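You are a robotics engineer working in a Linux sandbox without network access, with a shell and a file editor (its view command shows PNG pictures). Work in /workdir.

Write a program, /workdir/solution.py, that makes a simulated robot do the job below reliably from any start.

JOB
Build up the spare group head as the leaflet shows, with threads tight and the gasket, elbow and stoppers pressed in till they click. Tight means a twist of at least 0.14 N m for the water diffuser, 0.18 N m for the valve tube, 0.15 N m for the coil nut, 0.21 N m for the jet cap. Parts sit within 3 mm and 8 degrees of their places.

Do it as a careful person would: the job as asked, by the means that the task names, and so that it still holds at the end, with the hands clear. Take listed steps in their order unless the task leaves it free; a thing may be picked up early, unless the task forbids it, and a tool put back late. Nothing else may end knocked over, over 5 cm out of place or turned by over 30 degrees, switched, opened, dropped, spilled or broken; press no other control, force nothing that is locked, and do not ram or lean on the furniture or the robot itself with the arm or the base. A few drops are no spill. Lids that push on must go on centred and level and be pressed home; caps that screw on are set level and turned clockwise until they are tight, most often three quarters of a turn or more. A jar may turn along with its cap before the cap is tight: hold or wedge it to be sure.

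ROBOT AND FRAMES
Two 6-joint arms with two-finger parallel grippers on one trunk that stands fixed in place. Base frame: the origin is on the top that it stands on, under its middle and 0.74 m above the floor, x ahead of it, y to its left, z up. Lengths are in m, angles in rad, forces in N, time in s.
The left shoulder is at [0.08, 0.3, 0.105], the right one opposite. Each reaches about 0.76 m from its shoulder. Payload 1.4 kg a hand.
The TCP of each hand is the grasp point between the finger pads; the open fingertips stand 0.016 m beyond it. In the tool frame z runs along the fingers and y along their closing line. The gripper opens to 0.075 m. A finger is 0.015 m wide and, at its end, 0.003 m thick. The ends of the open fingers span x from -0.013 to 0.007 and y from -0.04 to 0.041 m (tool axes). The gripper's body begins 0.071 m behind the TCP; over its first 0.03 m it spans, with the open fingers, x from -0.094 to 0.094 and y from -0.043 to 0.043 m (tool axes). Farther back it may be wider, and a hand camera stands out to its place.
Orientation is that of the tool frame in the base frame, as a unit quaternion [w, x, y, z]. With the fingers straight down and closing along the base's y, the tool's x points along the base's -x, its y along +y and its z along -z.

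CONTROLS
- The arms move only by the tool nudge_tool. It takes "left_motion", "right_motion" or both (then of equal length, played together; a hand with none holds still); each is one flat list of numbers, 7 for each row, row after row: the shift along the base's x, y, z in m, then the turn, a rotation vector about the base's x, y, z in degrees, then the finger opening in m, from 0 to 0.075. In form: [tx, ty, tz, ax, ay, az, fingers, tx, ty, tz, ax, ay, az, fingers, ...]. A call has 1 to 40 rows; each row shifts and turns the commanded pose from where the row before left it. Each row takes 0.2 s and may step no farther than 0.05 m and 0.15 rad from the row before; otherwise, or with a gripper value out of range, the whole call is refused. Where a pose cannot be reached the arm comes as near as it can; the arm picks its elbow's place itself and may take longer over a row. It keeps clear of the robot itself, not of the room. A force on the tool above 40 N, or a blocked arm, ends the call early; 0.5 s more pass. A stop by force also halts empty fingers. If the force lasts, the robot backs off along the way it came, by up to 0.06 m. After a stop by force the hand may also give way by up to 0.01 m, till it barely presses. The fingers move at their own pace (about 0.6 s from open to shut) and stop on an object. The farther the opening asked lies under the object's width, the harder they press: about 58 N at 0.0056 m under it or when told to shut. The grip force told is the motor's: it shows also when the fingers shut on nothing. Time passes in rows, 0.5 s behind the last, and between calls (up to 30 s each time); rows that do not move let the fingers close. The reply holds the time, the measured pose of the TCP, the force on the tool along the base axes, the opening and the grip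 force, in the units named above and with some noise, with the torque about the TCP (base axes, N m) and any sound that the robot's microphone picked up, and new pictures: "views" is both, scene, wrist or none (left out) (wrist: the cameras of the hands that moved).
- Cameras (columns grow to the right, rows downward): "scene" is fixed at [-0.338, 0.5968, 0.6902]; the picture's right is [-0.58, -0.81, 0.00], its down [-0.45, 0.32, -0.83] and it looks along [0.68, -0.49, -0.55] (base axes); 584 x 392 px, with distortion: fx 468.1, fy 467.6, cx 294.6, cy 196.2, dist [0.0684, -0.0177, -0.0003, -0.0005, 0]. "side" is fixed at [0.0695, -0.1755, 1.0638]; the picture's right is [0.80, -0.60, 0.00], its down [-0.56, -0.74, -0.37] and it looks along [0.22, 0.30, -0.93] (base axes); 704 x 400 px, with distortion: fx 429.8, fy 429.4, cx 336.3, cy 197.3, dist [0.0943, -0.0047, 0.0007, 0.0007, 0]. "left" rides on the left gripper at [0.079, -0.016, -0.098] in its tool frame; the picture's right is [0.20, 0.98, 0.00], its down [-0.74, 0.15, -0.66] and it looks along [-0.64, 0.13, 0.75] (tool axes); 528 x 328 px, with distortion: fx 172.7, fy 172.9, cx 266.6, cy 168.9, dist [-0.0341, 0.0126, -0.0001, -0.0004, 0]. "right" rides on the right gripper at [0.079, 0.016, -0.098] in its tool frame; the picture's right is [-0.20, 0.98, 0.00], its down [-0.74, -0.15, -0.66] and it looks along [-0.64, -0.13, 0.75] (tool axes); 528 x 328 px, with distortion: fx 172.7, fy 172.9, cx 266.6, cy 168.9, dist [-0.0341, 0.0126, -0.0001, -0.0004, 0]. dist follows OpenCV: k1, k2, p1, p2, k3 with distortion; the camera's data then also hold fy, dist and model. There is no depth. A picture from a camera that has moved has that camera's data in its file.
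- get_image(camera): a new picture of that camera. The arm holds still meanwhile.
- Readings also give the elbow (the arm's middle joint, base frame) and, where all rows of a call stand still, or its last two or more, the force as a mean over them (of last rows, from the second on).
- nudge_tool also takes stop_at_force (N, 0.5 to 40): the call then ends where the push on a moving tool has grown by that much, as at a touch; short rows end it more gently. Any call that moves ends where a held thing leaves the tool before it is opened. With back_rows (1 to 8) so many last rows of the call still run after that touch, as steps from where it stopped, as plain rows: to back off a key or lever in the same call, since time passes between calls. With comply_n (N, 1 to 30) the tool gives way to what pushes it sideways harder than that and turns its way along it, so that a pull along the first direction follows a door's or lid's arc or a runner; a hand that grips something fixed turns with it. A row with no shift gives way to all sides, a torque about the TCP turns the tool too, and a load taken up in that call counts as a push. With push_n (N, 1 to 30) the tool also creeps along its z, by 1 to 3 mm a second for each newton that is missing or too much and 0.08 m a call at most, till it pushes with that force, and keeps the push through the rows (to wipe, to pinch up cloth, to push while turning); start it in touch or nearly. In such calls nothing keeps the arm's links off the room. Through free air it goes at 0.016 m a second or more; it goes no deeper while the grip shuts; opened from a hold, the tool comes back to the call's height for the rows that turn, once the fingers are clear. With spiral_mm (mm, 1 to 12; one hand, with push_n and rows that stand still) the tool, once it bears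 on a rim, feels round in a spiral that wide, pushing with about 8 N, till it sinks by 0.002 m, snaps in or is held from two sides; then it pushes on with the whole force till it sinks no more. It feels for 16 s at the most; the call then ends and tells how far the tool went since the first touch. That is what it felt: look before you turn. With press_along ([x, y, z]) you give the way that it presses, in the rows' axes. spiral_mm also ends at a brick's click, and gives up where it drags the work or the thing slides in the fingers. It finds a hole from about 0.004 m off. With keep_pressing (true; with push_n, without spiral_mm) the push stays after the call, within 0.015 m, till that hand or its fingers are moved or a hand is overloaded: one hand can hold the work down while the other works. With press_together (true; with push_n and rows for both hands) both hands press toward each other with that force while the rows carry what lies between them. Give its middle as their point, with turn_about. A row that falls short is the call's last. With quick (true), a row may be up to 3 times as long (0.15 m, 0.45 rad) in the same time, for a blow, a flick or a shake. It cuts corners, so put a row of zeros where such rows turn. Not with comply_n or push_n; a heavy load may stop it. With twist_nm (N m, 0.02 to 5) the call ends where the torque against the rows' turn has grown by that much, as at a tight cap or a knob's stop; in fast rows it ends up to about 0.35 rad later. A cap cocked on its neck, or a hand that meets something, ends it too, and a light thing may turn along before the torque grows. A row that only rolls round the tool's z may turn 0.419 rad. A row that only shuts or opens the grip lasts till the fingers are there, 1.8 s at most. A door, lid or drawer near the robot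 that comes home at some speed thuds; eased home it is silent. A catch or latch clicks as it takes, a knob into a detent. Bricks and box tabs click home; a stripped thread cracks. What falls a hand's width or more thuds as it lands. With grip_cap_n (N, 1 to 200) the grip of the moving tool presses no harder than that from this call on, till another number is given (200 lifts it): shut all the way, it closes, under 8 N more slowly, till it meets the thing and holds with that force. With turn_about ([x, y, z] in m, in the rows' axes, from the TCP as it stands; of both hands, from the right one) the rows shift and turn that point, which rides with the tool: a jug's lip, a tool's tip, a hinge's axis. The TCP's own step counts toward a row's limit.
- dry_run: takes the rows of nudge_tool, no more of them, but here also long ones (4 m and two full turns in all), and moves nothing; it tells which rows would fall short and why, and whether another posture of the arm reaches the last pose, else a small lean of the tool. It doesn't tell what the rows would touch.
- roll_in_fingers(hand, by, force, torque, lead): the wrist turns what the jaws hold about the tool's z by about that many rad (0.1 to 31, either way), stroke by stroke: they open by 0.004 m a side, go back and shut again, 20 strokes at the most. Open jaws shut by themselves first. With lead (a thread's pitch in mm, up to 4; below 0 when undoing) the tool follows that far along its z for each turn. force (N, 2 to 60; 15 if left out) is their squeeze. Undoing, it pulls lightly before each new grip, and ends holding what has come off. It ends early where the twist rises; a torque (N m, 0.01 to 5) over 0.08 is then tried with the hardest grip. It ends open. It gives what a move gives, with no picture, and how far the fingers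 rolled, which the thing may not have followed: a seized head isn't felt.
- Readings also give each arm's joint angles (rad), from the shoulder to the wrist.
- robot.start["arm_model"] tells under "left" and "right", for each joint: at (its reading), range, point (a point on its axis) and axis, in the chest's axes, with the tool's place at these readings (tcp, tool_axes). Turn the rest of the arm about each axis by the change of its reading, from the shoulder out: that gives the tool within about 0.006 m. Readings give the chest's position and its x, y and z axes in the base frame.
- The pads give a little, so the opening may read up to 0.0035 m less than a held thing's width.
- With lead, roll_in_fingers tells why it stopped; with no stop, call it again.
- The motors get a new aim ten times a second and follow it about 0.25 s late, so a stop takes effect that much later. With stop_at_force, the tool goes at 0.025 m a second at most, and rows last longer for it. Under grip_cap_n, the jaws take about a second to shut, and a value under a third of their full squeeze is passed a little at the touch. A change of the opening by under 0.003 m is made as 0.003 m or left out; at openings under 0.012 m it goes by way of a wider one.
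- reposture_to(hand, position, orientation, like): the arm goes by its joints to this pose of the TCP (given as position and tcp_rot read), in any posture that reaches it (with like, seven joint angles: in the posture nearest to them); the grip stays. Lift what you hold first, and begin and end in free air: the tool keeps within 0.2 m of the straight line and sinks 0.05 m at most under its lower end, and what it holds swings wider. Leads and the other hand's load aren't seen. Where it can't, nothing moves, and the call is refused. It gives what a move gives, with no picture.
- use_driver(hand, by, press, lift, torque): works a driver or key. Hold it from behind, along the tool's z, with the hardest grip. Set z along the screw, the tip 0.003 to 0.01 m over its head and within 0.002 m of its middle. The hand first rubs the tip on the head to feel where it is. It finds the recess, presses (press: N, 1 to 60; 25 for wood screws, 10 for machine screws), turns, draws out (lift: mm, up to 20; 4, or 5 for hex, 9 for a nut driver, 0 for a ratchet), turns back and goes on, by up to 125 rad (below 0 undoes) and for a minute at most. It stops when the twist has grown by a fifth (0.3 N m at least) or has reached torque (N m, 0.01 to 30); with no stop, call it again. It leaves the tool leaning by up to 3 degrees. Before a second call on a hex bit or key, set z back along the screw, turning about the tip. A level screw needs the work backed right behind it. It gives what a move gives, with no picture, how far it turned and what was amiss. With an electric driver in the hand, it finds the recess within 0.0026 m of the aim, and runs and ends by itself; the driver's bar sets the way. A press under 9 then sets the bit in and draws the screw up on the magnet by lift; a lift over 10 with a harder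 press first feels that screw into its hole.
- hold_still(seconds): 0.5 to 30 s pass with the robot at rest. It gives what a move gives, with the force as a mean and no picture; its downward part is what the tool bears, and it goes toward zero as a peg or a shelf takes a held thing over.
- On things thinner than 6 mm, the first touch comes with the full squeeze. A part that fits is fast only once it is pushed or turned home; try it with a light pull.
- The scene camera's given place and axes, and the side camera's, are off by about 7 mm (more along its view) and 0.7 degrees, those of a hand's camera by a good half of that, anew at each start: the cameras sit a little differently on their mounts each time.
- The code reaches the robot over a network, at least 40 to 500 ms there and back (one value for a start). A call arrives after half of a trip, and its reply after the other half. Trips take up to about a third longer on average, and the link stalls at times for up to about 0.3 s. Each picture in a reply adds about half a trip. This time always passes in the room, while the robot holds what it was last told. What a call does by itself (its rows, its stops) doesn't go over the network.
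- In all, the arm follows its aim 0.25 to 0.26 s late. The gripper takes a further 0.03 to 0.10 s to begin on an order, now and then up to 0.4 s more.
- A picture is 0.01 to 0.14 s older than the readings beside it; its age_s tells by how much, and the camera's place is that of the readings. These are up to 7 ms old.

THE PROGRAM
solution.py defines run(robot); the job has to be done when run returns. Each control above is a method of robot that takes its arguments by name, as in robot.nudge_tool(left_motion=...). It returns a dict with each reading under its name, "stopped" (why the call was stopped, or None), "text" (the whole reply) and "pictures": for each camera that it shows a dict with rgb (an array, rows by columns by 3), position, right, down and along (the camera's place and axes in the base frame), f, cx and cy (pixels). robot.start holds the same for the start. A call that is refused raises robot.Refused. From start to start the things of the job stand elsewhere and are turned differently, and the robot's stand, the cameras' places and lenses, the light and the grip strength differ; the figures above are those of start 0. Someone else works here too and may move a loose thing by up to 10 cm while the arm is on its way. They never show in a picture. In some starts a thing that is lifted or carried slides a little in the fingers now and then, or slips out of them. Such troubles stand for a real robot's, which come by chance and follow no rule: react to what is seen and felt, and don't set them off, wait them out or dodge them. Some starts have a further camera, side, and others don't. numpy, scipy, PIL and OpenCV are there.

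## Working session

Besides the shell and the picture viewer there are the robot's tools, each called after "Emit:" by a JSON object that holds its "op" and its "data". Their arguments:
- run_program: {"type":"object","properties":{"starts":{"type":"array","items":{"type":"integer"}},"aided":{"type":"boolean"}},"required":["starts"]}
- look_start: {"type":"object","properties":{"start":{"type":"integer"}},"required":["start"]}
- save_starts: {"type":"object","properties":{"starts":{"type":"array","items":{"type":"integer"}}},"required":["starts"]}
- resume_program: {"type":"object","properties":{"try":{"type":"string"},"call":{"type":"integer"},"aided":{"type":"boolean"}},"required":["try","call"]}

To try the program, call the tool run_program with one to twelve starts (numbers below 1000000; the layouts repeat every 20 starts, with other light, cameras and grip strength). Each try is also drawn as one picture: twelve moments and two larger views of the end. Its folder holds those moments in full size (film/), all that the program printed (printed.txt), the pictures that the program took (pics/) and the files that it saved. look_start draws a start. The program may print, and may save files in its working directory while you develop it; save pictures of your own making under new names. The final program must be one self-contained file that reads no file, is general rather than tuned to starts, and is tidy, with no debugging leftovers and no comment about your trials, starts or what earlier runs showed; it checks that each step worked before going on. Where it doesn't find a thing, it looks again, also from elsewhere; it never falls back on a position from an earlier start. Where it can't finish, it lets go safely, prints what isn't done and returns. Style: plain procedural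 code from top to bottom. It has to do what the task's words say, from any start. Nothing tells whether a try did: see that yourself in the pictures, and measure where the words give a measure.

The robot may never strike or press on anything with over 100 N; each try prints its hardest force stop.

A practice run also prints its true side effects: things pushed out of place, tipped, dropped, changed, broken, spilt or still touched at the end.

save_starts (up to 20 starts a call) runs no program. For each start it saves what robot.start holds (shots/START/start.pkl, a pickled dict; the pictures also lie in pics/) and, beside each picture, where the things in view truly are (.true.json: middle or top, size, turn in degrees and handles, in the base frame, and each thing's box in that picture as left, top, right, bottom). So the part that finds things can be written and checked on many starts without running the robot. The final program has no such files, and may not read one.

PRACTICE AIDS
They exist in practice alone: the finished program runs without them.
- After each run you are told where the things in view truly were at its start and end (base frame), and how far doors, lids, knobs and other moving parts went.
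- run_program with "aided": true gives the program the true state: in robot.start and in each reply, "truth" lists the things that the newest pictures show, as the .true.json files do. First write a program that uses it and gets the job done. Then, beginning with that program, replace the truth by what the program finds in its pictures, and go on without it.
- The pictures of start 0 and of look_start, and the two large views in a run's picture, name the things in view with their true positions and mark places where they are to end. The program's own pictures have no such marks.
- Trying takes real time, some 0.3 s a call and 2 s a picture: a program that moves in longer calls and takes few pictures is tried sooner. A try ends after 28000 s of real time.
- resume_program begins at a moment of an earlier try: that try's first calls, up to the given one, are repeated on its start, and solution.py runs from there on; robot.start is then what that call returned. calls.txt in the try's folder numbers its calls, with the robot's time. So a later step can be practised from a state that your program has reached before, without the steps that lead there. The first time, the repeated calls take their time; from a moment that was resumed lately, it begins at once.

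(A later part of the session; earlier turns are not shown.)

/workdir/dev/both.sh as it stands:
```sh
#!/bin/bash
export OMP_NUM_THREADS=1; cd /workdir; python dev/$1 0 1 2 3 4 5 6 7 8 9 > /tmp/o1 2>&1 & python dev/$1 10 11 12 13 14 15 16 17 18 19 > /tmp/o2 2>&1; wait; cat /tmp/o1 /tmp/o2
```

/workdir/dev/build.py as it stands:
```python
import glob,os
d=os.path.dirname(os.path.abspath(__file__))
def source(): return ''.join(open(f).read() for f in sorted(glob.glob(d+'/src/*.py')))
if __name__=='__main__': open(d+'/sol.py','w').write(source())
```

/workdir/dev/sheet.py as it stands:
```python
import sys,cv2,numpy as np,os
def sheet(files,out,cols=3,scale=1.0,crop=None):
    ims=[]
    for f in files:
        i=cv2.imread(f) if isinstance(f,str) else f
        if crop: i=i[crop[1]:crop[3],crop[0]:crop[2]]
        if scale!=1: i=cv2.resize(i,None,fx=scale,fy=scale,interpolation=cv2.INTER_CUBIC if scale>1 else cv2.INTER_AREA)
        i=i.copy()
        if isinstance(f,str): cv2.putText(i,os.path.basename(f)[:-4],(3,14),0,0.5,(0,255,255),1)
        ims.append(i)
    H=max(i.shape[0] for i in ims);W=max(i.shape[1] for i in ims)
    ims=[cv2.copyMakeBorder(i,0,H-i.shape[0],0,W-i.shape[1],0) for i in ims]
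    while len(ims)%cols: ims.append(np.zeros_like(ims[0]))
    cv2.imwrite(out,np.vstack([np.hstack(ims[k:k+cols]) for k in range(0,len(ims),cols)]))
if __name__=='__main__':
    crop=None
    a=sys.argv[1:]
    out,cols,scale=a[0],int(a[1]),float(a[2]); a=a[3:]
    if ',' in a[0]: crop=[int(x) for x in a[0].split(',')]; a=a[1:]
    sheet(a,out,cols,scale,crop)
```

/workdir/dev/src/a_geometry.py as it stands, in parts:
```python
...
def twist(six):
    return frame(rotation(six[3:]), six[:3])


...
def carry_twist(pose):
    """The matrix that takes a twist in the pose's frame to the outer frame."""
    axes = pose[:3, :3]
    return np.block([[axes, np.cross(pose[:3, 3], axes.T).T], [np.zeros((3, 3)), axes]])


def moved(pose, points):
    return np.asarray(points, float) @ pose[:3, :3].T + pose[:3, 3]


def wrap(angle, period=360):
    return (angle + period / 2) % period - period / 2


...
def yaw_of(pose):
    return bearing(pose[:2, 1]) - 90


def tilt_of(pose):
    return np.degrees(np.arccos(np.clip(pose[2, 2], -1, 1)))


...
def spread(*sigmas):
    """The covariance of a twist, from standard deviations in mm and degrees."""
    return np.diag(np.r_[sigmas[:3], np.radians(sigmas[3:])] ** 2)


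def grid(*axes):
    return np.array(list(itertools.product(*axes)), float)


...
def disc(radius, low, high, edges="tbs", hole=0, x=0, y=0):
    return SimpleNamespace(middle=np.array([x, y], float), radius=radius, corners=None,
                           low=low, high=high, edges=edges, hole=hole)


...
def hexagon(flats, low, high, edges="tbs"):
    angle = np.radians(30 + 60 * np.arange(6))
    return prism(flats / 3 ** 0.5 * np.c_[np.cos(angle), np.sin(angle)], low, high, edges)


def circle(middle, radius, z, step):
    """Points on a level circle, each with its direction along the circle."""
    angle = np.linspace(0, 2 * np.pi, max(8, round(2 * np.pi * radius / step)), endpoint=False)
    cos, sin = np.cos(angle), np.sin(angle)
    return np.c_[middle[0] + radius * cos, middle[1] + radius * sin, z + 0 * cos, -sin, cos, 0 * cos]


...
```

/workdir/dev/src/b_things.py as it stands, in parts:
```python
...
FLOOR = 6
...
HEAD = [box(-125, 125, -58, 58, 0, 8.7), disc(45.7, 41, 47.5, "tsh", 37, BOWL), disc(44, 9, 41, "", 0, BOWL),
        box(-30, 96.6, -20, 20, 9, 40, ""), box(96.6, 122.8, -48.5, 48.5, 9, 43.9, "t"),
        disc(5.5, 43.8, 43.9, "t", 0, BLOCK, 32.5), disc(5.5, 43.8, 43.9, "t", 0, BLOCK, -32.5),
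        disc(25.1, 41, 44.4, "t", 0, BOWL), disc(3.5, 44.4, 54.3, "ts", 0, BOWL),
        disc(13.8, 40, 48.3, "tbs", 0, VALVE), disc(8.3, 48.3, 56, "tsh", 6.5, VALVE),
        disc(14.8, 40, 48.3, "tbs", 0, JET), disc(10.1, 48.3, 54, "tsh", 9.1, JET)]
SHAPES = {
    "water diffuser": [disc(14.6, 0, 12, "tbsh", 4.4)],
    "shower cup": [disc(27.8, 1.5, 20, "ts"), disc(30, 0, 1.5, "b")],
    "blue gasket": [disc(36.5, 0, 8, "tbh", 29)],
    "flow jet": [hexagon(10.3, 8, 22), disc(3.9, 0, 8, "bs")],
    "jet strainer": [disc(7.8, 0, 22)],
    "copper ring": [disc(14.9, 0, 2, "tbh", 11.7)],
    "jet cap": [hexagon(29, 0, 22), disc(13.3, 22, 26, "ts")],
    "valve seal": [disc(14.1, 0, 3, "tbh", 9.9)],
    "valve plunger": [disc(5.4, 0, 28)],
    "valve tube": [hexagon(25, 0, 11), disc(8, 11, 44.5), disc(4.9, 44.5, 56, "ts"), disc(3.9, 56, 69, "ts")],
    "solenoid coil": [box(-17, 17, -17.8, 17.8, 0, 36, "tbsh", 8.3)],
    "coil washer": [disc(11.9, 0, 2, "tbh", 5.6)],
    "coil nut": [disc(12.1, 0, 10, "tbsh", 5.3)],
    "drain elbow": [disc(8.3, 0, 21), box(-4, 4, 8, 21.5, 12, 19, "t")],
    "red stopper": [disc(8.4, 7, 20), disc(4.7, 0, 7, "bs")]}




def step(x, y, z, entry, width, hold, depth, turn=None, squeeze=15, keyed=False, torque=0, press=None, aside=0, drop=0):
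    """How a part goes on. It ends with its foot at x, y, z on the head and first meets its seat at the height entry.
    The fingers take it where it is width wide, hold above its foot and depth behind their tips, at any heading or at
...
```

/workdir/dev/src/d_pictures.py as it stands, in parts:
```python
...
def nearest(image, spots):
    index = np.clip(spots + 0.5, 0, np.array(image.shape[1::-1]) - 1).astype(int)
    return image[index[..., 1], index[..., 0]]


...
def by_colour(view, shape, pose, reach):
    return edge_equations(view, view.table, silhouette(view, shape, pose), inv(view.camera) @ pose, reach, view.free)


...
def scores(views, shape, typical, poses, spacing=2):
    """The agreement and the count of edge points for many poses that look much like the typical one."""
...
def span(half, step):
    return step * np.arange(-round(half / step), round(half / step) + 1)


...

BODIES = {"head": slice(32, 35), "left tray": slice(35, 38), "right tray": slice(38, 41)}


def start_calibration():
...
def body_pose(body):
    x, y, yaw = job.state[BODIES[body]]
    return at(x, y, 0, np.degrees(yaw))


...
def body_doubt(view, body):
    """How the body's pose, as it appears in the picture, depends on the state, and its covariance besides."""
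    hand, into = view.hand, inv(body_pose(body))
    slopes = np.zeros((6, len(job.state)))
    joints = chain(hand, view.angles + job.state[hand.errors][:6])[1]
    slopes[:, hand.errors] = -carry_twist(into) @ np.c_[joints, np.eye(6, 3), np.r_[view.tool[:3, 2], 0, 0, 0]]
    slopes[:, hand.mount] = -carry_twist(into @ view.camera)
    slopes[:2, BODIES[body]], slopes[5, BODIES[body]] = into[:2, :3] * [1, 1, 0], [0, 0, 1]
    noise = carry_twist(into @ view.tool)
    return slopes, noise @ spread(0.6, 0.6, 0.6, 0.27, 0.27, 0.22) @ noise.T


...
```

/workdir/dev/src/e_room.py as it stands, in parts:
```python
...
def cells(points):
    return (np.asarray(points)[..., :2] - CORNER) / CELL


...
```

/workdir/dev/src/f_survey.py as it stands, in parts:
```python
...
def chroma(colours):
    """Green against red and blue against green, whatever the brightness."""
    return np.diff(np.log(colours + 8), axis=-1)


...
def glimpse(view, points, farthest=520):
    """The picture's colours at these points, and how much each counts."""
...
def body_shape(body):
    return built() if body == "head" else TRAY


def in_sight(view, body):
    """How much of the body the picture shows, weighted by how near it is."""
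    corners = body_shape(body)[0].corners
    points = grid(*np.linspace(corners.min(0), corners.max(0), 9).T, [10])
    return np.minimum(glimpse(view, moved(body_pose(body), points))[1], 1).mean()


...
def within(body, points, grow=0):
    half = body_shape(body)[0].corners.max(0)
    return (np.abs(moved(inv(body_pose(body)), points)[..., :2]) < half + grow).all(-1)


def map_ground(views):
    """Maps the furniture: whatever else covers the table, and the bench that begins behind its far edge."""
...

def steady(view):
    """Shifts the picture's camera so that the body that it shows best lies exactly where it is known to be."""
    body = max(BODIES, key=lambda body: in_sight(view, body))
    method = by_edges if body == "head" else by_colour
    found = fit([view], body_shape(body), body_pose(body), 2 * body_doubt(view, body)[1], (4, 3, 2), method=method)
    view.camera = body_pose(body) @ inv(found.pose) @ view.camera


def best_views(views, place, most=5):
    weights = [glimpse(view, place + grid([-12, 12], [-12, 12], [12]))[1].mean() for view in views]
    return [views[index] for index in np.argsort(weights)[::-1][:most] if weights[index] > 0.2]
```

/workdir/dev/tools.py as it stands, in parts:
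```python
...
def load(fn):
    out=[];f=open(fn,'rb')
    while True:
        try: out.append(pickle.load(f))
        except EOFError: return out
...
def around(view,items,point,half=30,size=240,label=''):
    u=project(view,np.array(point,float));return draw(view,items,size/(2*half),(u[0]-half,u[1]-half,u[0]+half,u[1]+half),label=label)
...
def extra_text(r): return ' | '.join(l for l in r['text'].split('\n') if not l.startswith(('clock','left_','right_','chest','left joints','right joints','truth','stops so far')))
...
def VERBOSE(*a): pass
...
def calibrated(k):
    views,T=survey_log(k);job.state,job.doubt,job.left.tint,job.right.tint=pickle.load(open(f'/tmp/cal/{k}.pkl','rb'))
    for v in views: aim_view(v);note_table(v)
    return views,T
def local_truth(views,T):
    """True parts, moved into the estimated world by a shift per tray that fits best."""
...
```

View /tmp/a.png

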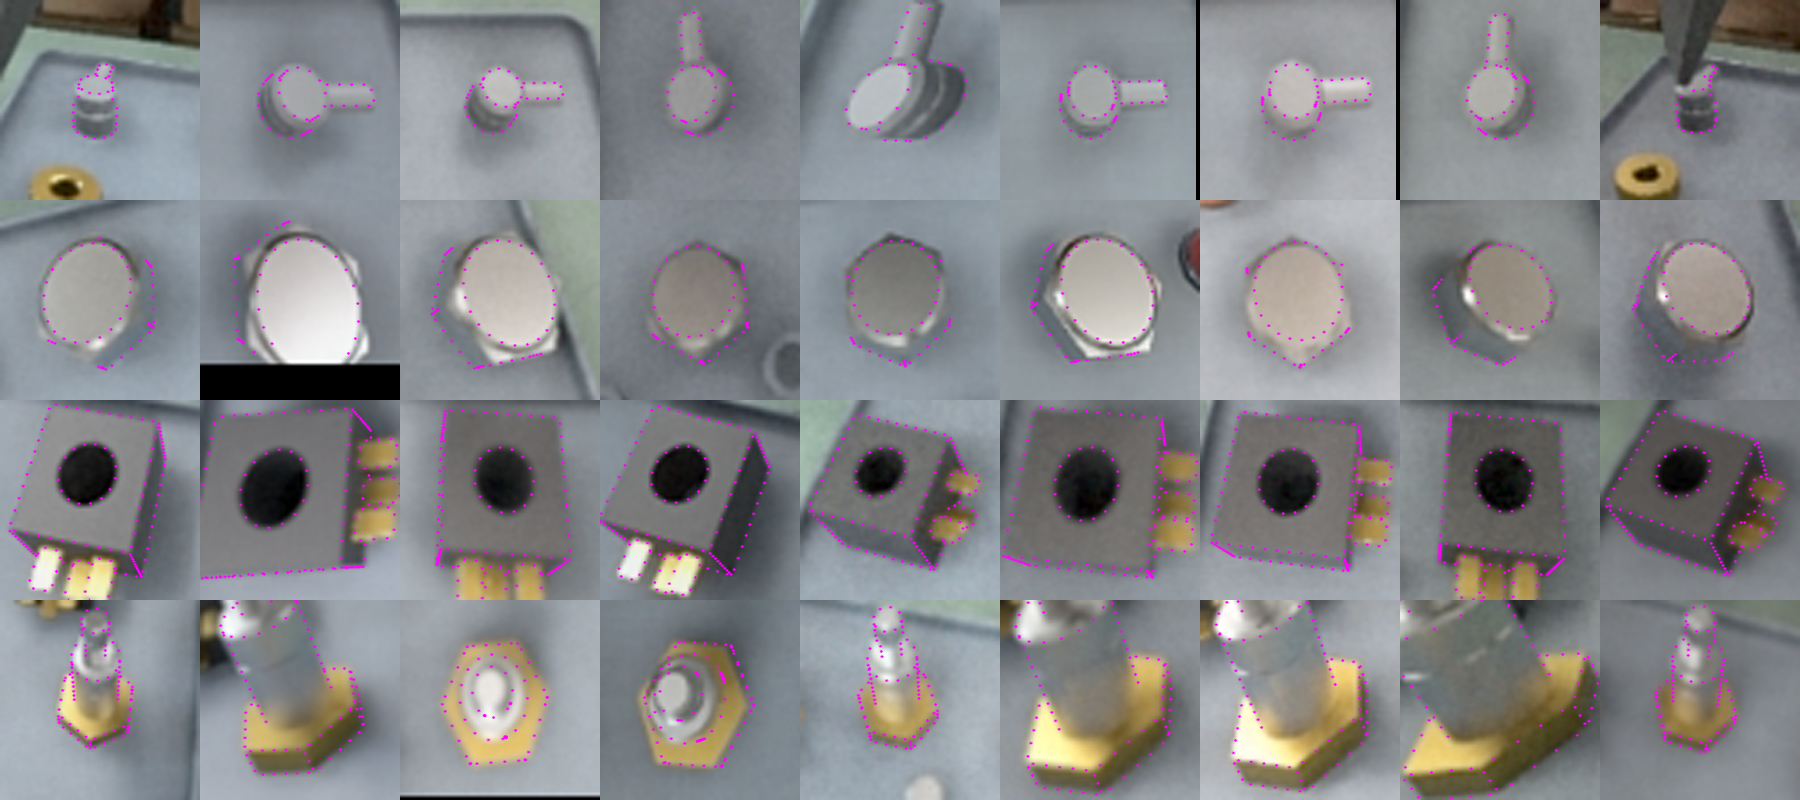

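```bash
cd /workdir; python - <<'EOF'
p='dev/src/b_things.py';s=open(p).read()
s=s.replace('[hexagon(29, 0, 22), disc(13.3, 22, 26, "ts")]','[hexagon(29.2, 0, 22, "bs"), disc(12.8, 22, 26.2, "t")]')
s=s.replace('[hexagon(25, 0, 11), disc(8, 11, 44.5), disc(4.9, 44.5, 56, "ts"), disc(3.9, 56, 69, "ts")]','[hexagon(25.4, 0, 10), disc(7.9, 10, 44.3, "ts"), disc(4.9, 44.3, 56, ""), disc(4.1, 56, 69, "ts")]')
s=s.replace('[box(-17, 17, -17.8, 17.8, 0, 36, "tbsh", 8.3)]','''[box(-17, 17, -17.8, 17.8, 0, 36, "tbsh", 8.3), box(-3, 3, -28.2, -18, 9, 10, "t"),
                      box(4.8, 11.4, -28.2, -18, 19.5, 20.5, "t"), box(-11.4, -4.8, -28.2, -18, 19.5, 20.5, "t")]''')
s=s.replace('[disc(8.3, 0, 21), box(-4, 4, 8, 21.5, 12, 19, "t")]','[disc(7, 9, 20.8, "ts"), disc(8.4, 0, 9, "bs"), box(-2.8, 2.8, 7, 22, 14.5, 17.5, "t")]')
s=s.replace('''disc(4.7, 0, 7, "bs")]}



''','''disc(4.7, 0, 7, "bs")]}
PLAIN, BRASS = (-0.11, 0.07), (-0.23, -0.42)
TINTS = {"water diffuser": BRASS, "flow jet": BRASS, "valve tube": BRASS, "coil nut": BRASS,
         "blue gasket": (0.2, 0.37), "copper ring": (-0.35, -0.08), "red stopper": (-0.74, 0.03)}
PEG_TOP = 18

''')
open(p,'w').write(s)
EOF
cat > dev/src/f_tracing.py <<'EOF'


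# ---------------------------------------------------------------- finding the parts

def height_of(name):
    return max(solid.high for solid in SHAPES[name])


def girth_of(name):
    return max(solid.radius for solid in SHAPES[name])


def period_of(name):
    """After how many degrees a part looks the same again; nought if it is round."""
    sides = [len(solid.corners) for solid in SHAPES[name] if solid.corners is not None]
    return 0 if not sides else 60 if sides == [6] else 360


def support(points):
    """The height of what a part would stand on."""
    return np.select([within("head", points), within("left tray", points) | within("right tray", points)],
                     [HEAD[0].high, FLOOR], 0)


def hue(views, name, poses):
    """How well the colours fit the part's own in each pose, from nought to one."""
    solid, own = SHAPES[name][0], np.array(TINTS.get(name, PLAIN))
    radius = (solid.hole + solid.radius) / 2 if solid.hole else solid.radius * (0.75 if name == "valve tube" else 0.4)
    spots = circle(solid.middle, radius, solid.high - 1, 99)[::2, :3]
    points = spots @ np.swapaxes(poses[:, :3, :3], 1, 2) + poses[:, None, :3, 3]
    total, count = 0, 1
    for view in views:
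        colours, weight = glimpse(view, points)
        miss = norm(chroma(colours) - view.hand.tint - own, axis=-1) / (0.05 + 0.3 * norm(own - PLAIN))
        total, count = total + ((weight > 0) * np.exp(-miss ** 2 / 2)).sum(1), count + (weight > 0).sum(1)
    return total / count


def ways_to_rest(name, lying):
    """The poses in which a part may rest on a level top at the origin."""
    if lying:
        tipped = at(-height_of(name) / 2, 0, 0.9 * girth_of(name)) @ twist([0, 0, 0, 0, np.pi / 2, 0])
        return [at(yaw=yaw) @ tipped for yaw in range(0, 360, 15)]
    ways = [at(yaw=yaw) for yaw in {0: [0], 60: [0, 30], 360: [0, 22, 45, 67]}[period_of(name)]]
    return ways + [at(z=PEG_TOP - FLOOR)] * (height_of(name) < 4)


def polish(views, name, pose, sigma=2):
    """Lays a part that rests at a known height on the pictures."""
    shape, period, standing = SHAPES[name], period_of(name), tilt_of(pose) < 45
    place, turned = at(*pose[:3, 3]), at(*-pose[:3, 3]) @ pose
    yaws = np.arange(0, period or 1, 7.5) if standing else span(10, 5)
    for _ in range(2):
        tries = [place @ at(*shift) @ turned for shift in grid(span(1.5 * sigma, 1), span(1.5 * sigma, 1))]
        total, count = scores(views, shape, place @ turned, tries, 3)
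        place = at(*tries[np.argmax(total / np.sqrt(count + 10))][:3, 3])
        if len(yaws) == 1:
            break
        tries = [at(yaw=yaw) @ turned for yaw in yaws]
        turned = max(tries, key=lambda turn: np.subtract(*scores(views, shape, place @ turn, [place @ turn], 3) * np.c_[1, 0.1].T))
        yaws = span(5, 5)
    level = carry_twist(inv(turned))
    doubt = level @ spread(sigma, sigma, 0.5, 0.3, 0.3, 5 if period or not standing else 0.01) @ level.T
    found = fit(views, shape, place @ turned, doubt, (2, 1.5, 1.5))
    found.merit = found.match + 0.35 * hue(views, name, found.pose[None])[0]
    return found


def free_places(part, middle, radius):
    """The places near the middle where the part may stand."""
    places = grid(span(radius, 3), span(radius, 3), [0]) + [*middle[:2], 0]
    places = places[nearest(job.bare, cells(places)) & ~within("head", places, -8)]
    places[:, 2] = support(places)
    for other in job.parts:
        if other is not part and other.pose is not None:
            apart = norm(places[:, :2] - middle_of(other)[:2], axis=1)
            places = places[apart > girth_of(other.name) * 0.8 + girth_of(part.name) * 0.7]
    return places


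def middle_of(part):
    return moved(part.pose, [0, 0, height_of(part.name) / 2])


def sightings(views, part, places, lying=False, most=5):
    """The likeliest poses of the part among these places, the best first."""
    shape, rough = SHAPES[part.name], []
    tiles, labels = np.unique(places[:, :2] // 75, axis=0, return_inverse=True)
    for label in range(len(tiles)):
        own = places[labels.ravel() == label]
        near = best_views(views, own.mean(0), 4)
        for way in ways_to_rest(part.name, lying) if near else []:
            poses = np.tile(way, (len(own), 1, 1))
            poses[:, :3, 3] += own
            colour = hue(near, part.name, poses)
            poses, colour = poses[colour > 0.12], colour[colour > 0.12]
            if len(poses):
                total, count = scores(near, shape, at(*own.mean(0)) @ way, poses, max(3, girth_of(part.name) / 3))
                merit = total / (count + 10) + 0.2 * colour
                rough += [(merit[index], poses[index]) for index in np.argsort(-merit)[:12]]
    found = []
    for _, pose in sorted(rough, key=lambda choice: -choice[0]):
        if len(found) < most and all(norm(pose[:3, 3] - other.pose[:3, 3]) > 7 for other in found):
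            found.append(polish(best_views(views, pose[:3, 3]), part.name, pose))
    return sorted(found, key=lambda one: -one.merit)
EOF
cat > dev/t25.py <<'EOF'
import sys; sys.path.insert(0,'/workdir/dev')
from tools import *
import time
ORDER=['blue gasket','shower cup','solenoid coil','valve seal','water diffuser','coil washer','coil nut','copper ring','red stopper','red stopper','valve tube','jet cap','drain elbow','jet strainer','valve plunger','flow jet']
for k in map(int,sys.argv[1:]):
    views,T=calibrated(k);map_ground(views)
    for v in views: steady(v)
    TP=local_truth(views,T);job.parts=[SimpleNamespace(name=n,pose=None) for n in ORDER];t0=time.process_time();out=[]
    for p in job.parts:
        t1=time.process_time();F=sightings(views,p,free_places(p,[280,0],700));p.pose=F[0].pose
        if p.name=='flow jet' and F[0].merit<.55: F=sorted(F+sightings(views,p,free_places(p,[280,0],700),True),key=lambda f:-f.merit);p.pose=F[0].pose
        tp=min([q for q in TP if q.name==p.name],key=lambda q:norm(q.pose[:2,3]-p.pose[:2,3]));d=norm(middle_of(p)[:2]-tp.pose[:2,3]);nxt=[f.merit for f in F if norm(f.pose[:2,3]-p.pose[:2,3])>12]+[0]
        out.append((p.name,F[0].merit,nxt[0],d,abs(wrap(yaw_of(p.pose)-yaw_of(tp.pose),period_of(p.name) or 1)),time.process_time()-t1,p.pose))
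    print(k,'t%.0f'%(time.process_time()-t0),['%s %.2f d%.0f y%.0f'%(o[0],o[1],o[3],o[4]) for o in out if (o[3]>5 or o[4]>8) and o[0]!='red stopper'],flush=True)
    pickle.dump(out,open(f'/tmp/cal/f{k}.pkl','wb'))
EOF
cat > dev/t26.py <<'EOF'
import pickle,numpy as np
np.set_printoptions(precision=2,suppress=True,linewidth=170)
A=[pickle.load(open(f'/tmp/cal/f{k}.pkl','rb')) for k in range(20)]
for i in range(16):
    R=np.array([a[i][1:6] for a in A]);print('%-15s'%A[0][i][0],'best',np.percentile(R[:,0],[0,10,50]),'next',np.percentile(R[:,1],[50,90,100]),'gap %.2f'%(R[:,0]-R[:,1]).min(),'t%.1f'%R[:,4].mean())
EOF
time dev/both.sh t25.py; python dev/t26.py
```

```text
0 t19 []
1 t18 []
Traceback (most recent call last):
  File "/workdir/dev/t25.py", line 10, in <module>
    t1=time.process_time();F=sightings(views,p,free_places(p,[280,0],700));p.pose=F[0].pose
                             ~~~~~~~~~^^^^^^^^^^^^^^^^^^^^^^^^^^^^^^^^^^^^
  File "/workdir/dev/src/f_tracing.py", line 104, in sightings
    found.append(polish(best_views(views, pose[:3, 3]), part.name, pose))
                 ~~~~~~^^^^^^^^^^^^^^^^^^^^^^^^^^^^^^^^^^^^^^^^^^^^^^^^^
  File "/workdir/dev/src/f_tracing.py", line 65, in polish
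    found.merit = found.match + 0.35 * hue(views, name, found.pose[None])[0]
                                       ~~~~~~~~~~~~~~~~~~~~~~~~~~~~~~~~~~^^^
TypeError: 'float' object is not subscriptable
10 t18 ['drain elbow 0.69 d149 y125', 'jet strainer 0.63 d148 y0']
11 t19 ['jet cap 0.63 d6 y0', 'drain elbow 0.68 d256 y13', 'jet strainer 0.62 d252 y0']
12 t17 ['drain elbow 0.64 d137 y131', 'jet strainer 0.55 d137 y0', 'flow jet 0.62 d2 y8']
13 t18 ['flow jet 0.69 d2 y9']
14 t17 []
15 t18 []
16 t25 ['drain elbow 0.69 d169 y15', 'jet strainer 0.65 d166 y0', 'flow jet 0.54 d1 y26']
17 t20 ['water diffuser 0.61 d427 y0', 'coil nut 0.46 d423 y0', 'valve tube 0.25 d420 y13']
18 t17 []
Traceback (most recent call last):
  File "/workdir/dev/t25.py", line 10, in <module>
    t1=time.process_time();F=sightings(views,p,free_places(p,[280,0],700));p.pose=F[0].pose
                             ~~~~~~~~~^^^^^^^^^^^^^^^^^^^^^^^^^^^^^^^^^^^^
  File "/workdir/dev/src/f_tracing.py", line 104, in sightings
    found.append(polish(best_views(views, pose[:3, 3]), part.name, pose))
                 ~~~~~~^^^^^^^^^^^^^^^^^^^^^^^^^^^^^^^^^^^^^^^^^^^^^^^^^
  File "/workdir/dev/src/f_tracing.py", line 65, in polish
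    found.merit = found.match + 0.35 * hue(views, name, found.pose[None])[0]
                                       ~~~~~~~~~~~~~~~~~~~~~~~~~~~~~~~~~~^^^
TypeError: 'float' object is not subscriptable
real	3m14.232s
user	3m59.443s
sys	0m1.227s
Traceback (most recent call last):
  File "/workdir/dev/t26.py", line 3, in <module>
    A=[pickle.load(open(f'/tmp/cal/f{k}.pkl','rb')) for k in range(20)]
                   ~~~~^^^^^^^^^^^^^^^^^^^^^^^^^^^
FileNotFoundError: [Errno 2] No such file or directory: '/tmp/cal/f2.pkl'
```

```bash
cd /workdir; python - <<'EOF'
p='dev/src/f_tracing.py';s=open(p).read()
s=s.replace("    total, count = 0, 1\n","    total, count = np.zeros(len(poses)), 1\n")
open(p,'w').write(s)
EOF
sed -i "s/'drain elbow','jet strainer'/'jet strainer','drain elbow'/" dev/t25.py
cat > /tmp/x.py <<'EOF'
import sys; sys.path.insert(0,'/workdir/dev')
from tools import *
ims=[]
views,T=calibrated(17);map_ground(views)
for v in views: steady(v)
TP=local_truth(views,T);job.parts=[]
for n in('water diffuser','valve tube'):
    p=[q for q in TP if q.name==n][0];P=p.pose;vs=best_views(views,P[:3,3]);print(P[:3,3],hue(vs,n,P[None]),len(free_places(p,P[:3,3],6)),[[v is w for w in views].index(True) for v in vs])
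    for v in vs: ims.append(around(v,[(SHAPES[n],P)],moved(P,[0,0,14]),40,230))
sheet(ims,'/tmp/a.png',5)
EOF
python /tmp/x.py
```

```text
[259.59 147.77   6.  ] [0.33] 25 [9, 7, 8, 10, 19]
[314.43 142.62   6.  ] [0.64] 25 [7, 9, 8, 2, 5]
```

View /tmp/a.png

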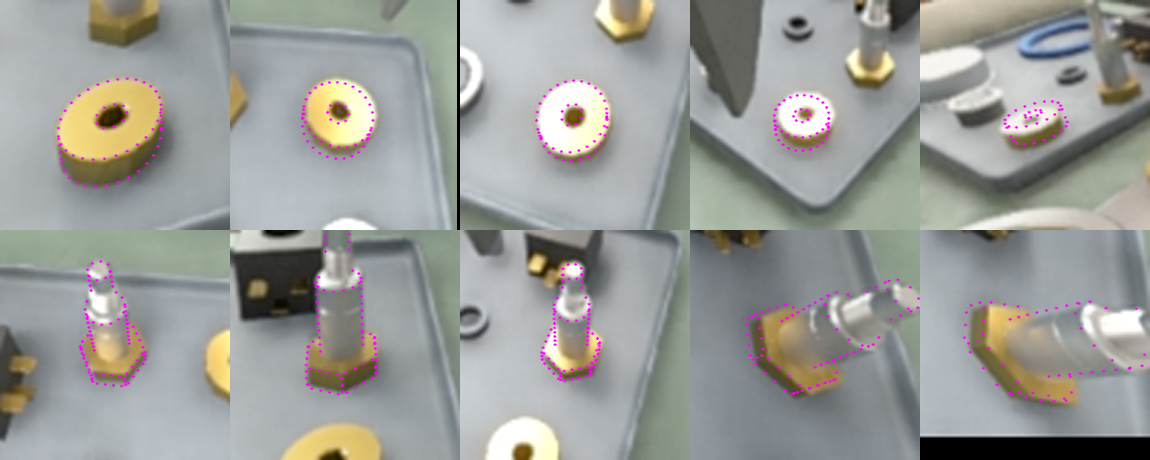

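```bash
cd /workdir; python - <<'EOF'
p='dev/src/f_survey.py';s=open(p).read()
a=s.index('def steady(');b=s.index('def best_views')
s=s[:a]+'''def steady(view):
    """Shifts the picture's camera a little, so that the bodies in it lie exactly where they are known to be."""
    belief, tool, shift = inv(2 * JITTER), view.tool, np.zeros(6)
    bodies = [body for body in BODIES if in_sight(view, body) > 0.05]
    for reach in (5, 3, 2):
        square, pull = belief.copy(), -belief @ shift
        for body in bodies:
            across = -carry_twist(inv(body_pose(body)) @ view.tool)
            more = by_colour(view, body_shape(body), body_pose(body), reach)
            square, pull = square + across.T @ more[0] @ across / 2, pull + across.T @ more[1] / 2
        shift += np.linalg.solve(square, pull)
        view.tool = tool @ twist(shift)
        view.camera = view.tool @ view.mount


'''+s[b:]
open(p,'w').write(s)
p='dev/src/d_pictures.py';s=open(p).read()
s=s.replace("noise @ spread(0.6, 0.6, 0.6, 0.27, 0.27, 0.22) @ noise.T","noise @ JITTER @ noise.T")
s=s.replace('''"right tray": slice(38, 41)}
''','''"right tray": slice(38, 41)}
JITTER = spread(0.6, 0.6, 0.6, 0.27, 0.27, 0.22)
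''')
open(p,'w').write(s)
p='dev/src/f_tracing.py';s=open(p).read()
a=s.index('def free_places(');b=s.index('def middle_of')
s=s[:a]+'''def vacant(part, places):
    """Whether the other parts leave room for this one at these places."""
    free = np.ones(len(places), bool)
    for other in job.parts:
        if other is not part and other.pose is not None:
            apart = norm(places[:, :2] - middle_of(other)[:2], axis=1)
            free &= apart > girth_of(other.name) * 0.8 + girth_of(part.name) * 0.7
    return free


def free_places(part, middle, radius):
    """The places near the middle where the part may stand."""
    places = grid(span(radius, 3), span(radius, 3), [0]) + [*middle[:2], 0]
    places = places[nearest(job.bare, cells(places))]
    places[:, 2] = support(places)
    return places[vacant(part, places) & ~within("head", places, -8)]


'''+s[b:]
s+='''

def find_parts(views, parts, middle, radius, lying=False):
    """Gives each of these parts the best sighting that no other part explains better."""
    choices = [(found, part) for part in parts
               for found in sightings(views, part, free_places(part, middle, radius), lying)]
    for found, part in sorted(choices, key=lambda choice: -choice[0].merit):
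        if part.pose is None and found.merit > 0.45 and vacant(part, found.pose[None, :3, 3])[0]:
            part.pose, part.merit = found.pose, found.merit
    VERBOSE(choices)
'''
open(p,'w').write(s)
EOF
cat > dev/t25.py <<'EOF'
import sys; sys.path.insert(0,'/workdir/dev')
import tools
from tools import *
import time
ORDER=[['blue gasket','shower cup','solenoid coil'],['valve seal','water diffuser','coil washer','coil nut','copper ring','red stopper','red stopper','valve tube'],['jet cap','jet strainer','drain elbow'],['valve plunger','flow jet']]
for k in map(int,sys.argv[1:]):
    views,T=calibrated(k);map_ground(views)
    for v in views: steady(v)
    TP=local_truth(views,T);job.parts=[SimpleNamespace(name=n,pose=None,merit=0) for g in ORDER for n in g];t0=time.process_time();out=[];C=[];tools.VERBOSE=C.extend
    for g in ORDER: find_parts(views,[p for p in job.parts if p.name in g],[280,0],700)
    t1=time.process_time()
    for p in job.parts:
        if p.pose is None: find_parts(views,[p],[280,0],700,True);print('lying',p.name,p.merit)
        if p.pose is None: p.pose=at()
    for p in job.parts:
        tp=min([q for q in TP if q.name==p.name],key=lambda q:norm(q.pose[:2,3]-p.pose[:2,3]));d=norm(middle_of(p)[:2]-tp.pose[:2,3])
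        nxt=max([f.merit for f,q in C if q is p and norm(f.pose[:2,3]-p.pose[:2,3])>12 and vacant(p,f.pose[None,:3,3])[0]]+[0])
        out.append((p.name,p.merit,nxt,d,abs(wrap(yaw_of(p.pose)-yaw_of(tp.pose),period_of(p.name) or 1)),0,p.pose))
    print(k,'t%.0f'%(t1-t0),['%s %.2f d%.0f y%.0f'%(o[0],o[1],o[3],o[4]) for o in out if (o[3]>5 or o[4]>8) and o[0]!='red stopper'],flush=True)
    pickle.dump(out,open(f'/tmp/cal/f{k}.pkl','wb'))
EOF
time dev/both.sh t25.py; python dev/t26.py
```

```text
lying jet cap 0
0 t17 ['jet cap 0.00 d436 y24']
1 t17 []
2 t18 []
3 t17 []
4 t18 []
5 t16 []
lying flow jet 0
6 t17 ['flow jet 0.00 d460 y30']
lying jet cap 0
7 t17 ['jet cap 0.00 d468 y30']
8 t17 []
9 t18 []
10 t17 []
11 t18 ['jet cap 0.63 d6 y0', 'jet strainer 0.84 d6 y0']
12 t17 []
13 t18 ['flow jet 0.69 d2 y9']
14 t18 []
15 t16 []
lying flow jet 0.5242434375225079
16 t17 ['flow jet 0.52 d2 y26']
17 t18 []
18 t17 []
lying flow jet 0.5214238274446055
19 t17 ['flow jet 0.52 d3 y27']
blue gasket     best [0.93 0.97 1.  ] next [0.   0.44 0.45] gap 0.56 t0.0
shower cup      best [0.77 0.77 0.85] next [0.   0.   0.38] gap 0.50 t0.0
solenoid coil   best [0.65 0.69 0.77] next [0.   0.   0.28] gap 0.49 t0.0
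valve seal      best [0.9  0.97 1.04] next [0. 0. 0.] gap 0.90 t0.0
water diffuser  best [0.7  0.71 0.82] next [0.   0.02 0.27] gap 0.63 t0.0
coil washer     best [0.92 0.92 0.99] next [0.   0.36 0.4 ] gap 0.53 t0.0
coil nut        best [0.69 0.79 0.84] next [0. 0. 0.] gap 0.69 t0.0
copper ring     best [0.7  0.73 0.83] next [0.   0.   0.31] gap 0.52 t0.0
red stopper     best [0.78 0.91 0.97] next [0.12 0.23 0.36] gap 0.60 t0.0
red stopper     best [0.76 0.88 0.91] next [0.12 0.23 0.36] gap 0.53 t0.0
valve tube      best [0.49 0.51 0.56] next [0.   0.2  0.25] gap 0.29 t0.0
jet cap         best [0.   0.44 0.53] next [0.   0.36 0.44] gap -0.44 t0.0
jet strainer    best [0.61 0.67 0.81] next [0.29 0.35 0.4 ] gap 0.26 t0.0
drain elbow     best [0.63 0.64 0.67] next [0.28 0.31 0.34] gap 0.32 t0.0
valve plunger   best [0.6  0.63 0.69] next [0.33 0.38 0.46] gap 0.17 t0.0
flow jet        best [0.   0.52 0.66] next [0.33 0.4  0.45] gap -0.39 t0.0
real	3m30.617s
user	6m45.904s
sys	0m1.508s
```

```bash
cd /workdir; cat > /tmp/x.py <<'EOF'
import sys; sys.path.insert(0,'/workdir/dev')
from tools import *
ims=[]
for k,n in((0,'jet cap'),(7,'jet cap'),(6,'flow jet'),(16,'flow jet'),(19,'flow jet')):
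    views,T=calibrated(k);map_ground(views)
    for v in views: steady(v)
    TP=local_truth(views,T);job.parts=[]
    p=[q for q in TP if q.name==n][0];P=p.pose;vs=best_views(views,P[:3,3])
    if k>10: P=[o for o in pickle.load(open(f'/tmp/cal/f{k}.pkl','rb')) if o[0]==n][0][6]
    f=polish(vs,n,P);print(k,P[:3,3],f.pose[:3,3],hue(vs,n,f.pose[None]),f.match,len(free_places(p,P[:3,3],6)),[[v is w for w in views].index(True) for v in vs],[t for t in T if t['name']==n])
    for v in vs: ims.append(around(v,[(SHAPES[n],f.pose)],moved(P,[0,0,14]),30,230))
sheet(ims,'/tmp/a.png',5)
EOF
python /tmp/x.py
```

```text
0 [ 365.39 -237.08    6.  ] [ 365.92 -238.18    6.55] [0.3] 0.29669473676651265 25 [1, 17, 21, 19, 15] [{'name': 'jet cap', 'centre': [0.365, -0.236, 0.019], 'size': [0.029, 0.033, 0.026], 'yaw': 144.0, 'tilt': 0, 'foot_top_z': [0.006, 0.032]}]
7 [ 353.74 -306.98    6.  ] [ 354.16 -307.81    6.59] [0.32] 0.33164198876491646 25 [1, 12, 16, 21, 15] [{'name': 'jet cap', 'centre': [0.353, -0.303, 0.019], 'size': [0.029, 0.033, 0.026], 'yaw': -90.0, 'tilt': 0, 'foot_top_z': [0.006, 0.032]}]
6 [ 193.99 -416.77    0.  ] [ 191.86 -417.01    0.06] [0.52] 0.20799233719605786 25 [14, 1, 13, 12, 15] [{'name': 'flow jet', 'centre': [0.196, -0.417, 0.011], 'size': [0.012, 0.012, 0.022], 'yaw': -91.0, 'tilt': 0, 'foot_top_z': [0.0, 0.022]}]
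16 [ 354.51 -379.44    5.69] [ 354.92 -380.8     5.87] [0.84] 0.24402980987614403 25 [16, 14, 1, 12, 15] [{'name': 'flow jet', 'centre': [0.362, -0.385, 0.006], 'size': [0.012, 0.012, 0.022], 'yaw': -3.0, 'tilt': 90, 'foot_top_z': [-0.003, 0.014]}]
19 [ 215.88 -292.74   11.49] [ 215.7  -292.82   11.6 ] [0.71] 0.276235641405348 25 [1, 12, 15, 21, 18] [{'name': 'flow jet', 'centre': [0.232, -0.277, 0.012], 'size': [0.012, 0.012, 0.022], 'yaw': 174.0, 'tilt': 90, 'foot_top_z': [0.003, 0.02]}]
```

View /tmp/a.png

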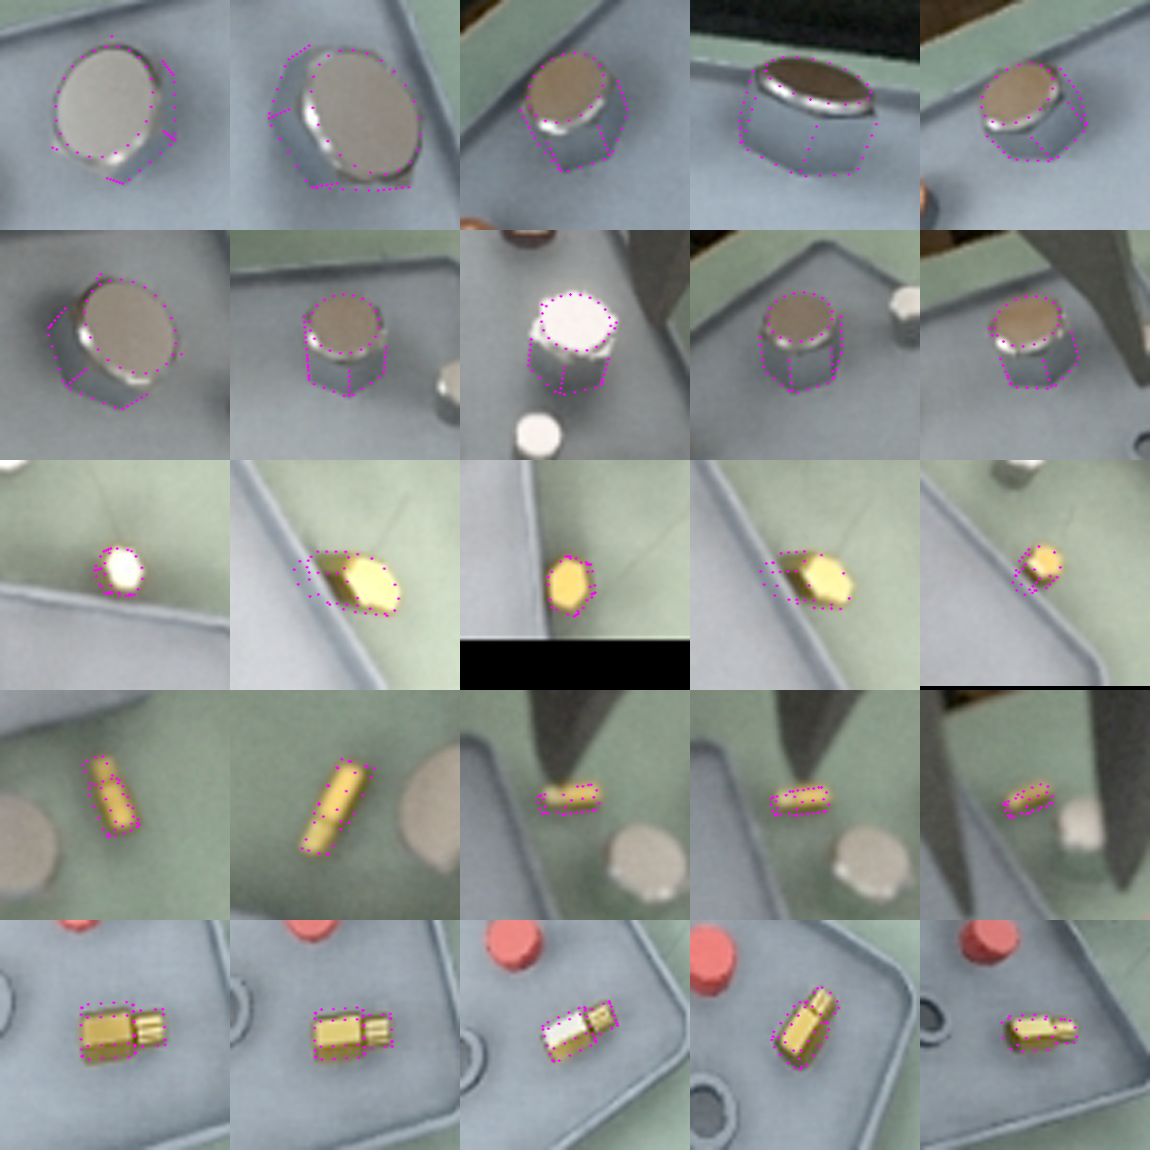

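```bash
cd /workdir; cat dev/build.py dev/n.sh; python - <<'EOF'
import sys; sys.path.insert(0,'/workdir/dev')
from tools import *
import collections
seen=collections.Counter()
for fn in sorted(glob.glob('/workdir/runs/02[3-9]*/log.pkl')+glob.glob('/workdir/runs/030*/log.pkl')):
    for n,nm,kw,r in load(fn):
        t=extra_text(r)
        if t and nm!='start': 
            import re
            key=re.sub(r'[-\d.]+','#',t)[:60]
            if not seen[key]: print(fn[14:30],n,nm,[k for k in kw if 'motion' not in k],t[:400],[k for k in r if not k.startswith(('left','right','chest'))],r['stopped'])
            seen[key]+=1
EOF
```

```text
import glob,os
d=os.path.dirname(os.path.abspath(__file__))
def source(): return ''.join(open(f).read() for f in sorted(glob.glob(d+'/src/*.py')))
if __name__=='__main__': open(d+'/sol.py','w').write(source())
#!/bin/bash
cd /workdir/runs; d=$(ls -d [0-9]*|tail -1); echo $d; tail -4 $d/printed.txt; cut -c1-${1:-190} $d/notes.txt; rm -f /tmp/a.png; cp $d/dbg.png /tmp/a.png 2>/dev/null
023_start0/log.p 499 nudge_tool ['views', 'twist_nm'] stopped in row 3 (right hand): the torque grew by the amount asked; the commanded pose is now the measured one ['stopped', 'text', 'clock', 'stopped in row 3 (right hand)', 'truth', 'pictures'] stopped in row 3 (right hand): the torque grew by the amount asked; the commanded pose is now the measured one
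025_start0/log.p 565 nudge_tool ['views', 'push_n', 'spiral_mm', 'press_along'] the left tool went since the first touch: [-0.0009, -0.0001, -0.0026] ['stopped', 'text', 'clock', 'the left tool went since the first touch', 'truth', 'pictures'] None
029_start0/log.p 688 nudge_tool ['views', 'twist_nm'] stopped in row 3 (left hand): the torque grew by the amount asked; the commanded pose is now the measured one ['stopped', 'text', 'clock', 'stopped in row 3 (left hand)', 'truth', 'pictures'] stopped in row 3 (left hand): the torque grew by the amount asked; the commanded pose is now the measured one
030_start0/log.p 991 nudge_tool ['views'] stopped in row 4 (left hand): the held thing left the tool; the commanded pose is now the measured one ['stopped', 'text', 'clock', 'stopped in row 4 (left hand)', 'truth', 'pictures'] stopped in row 4 (left hand): the held thing left the tool; the commanded pose is now the measured one
```

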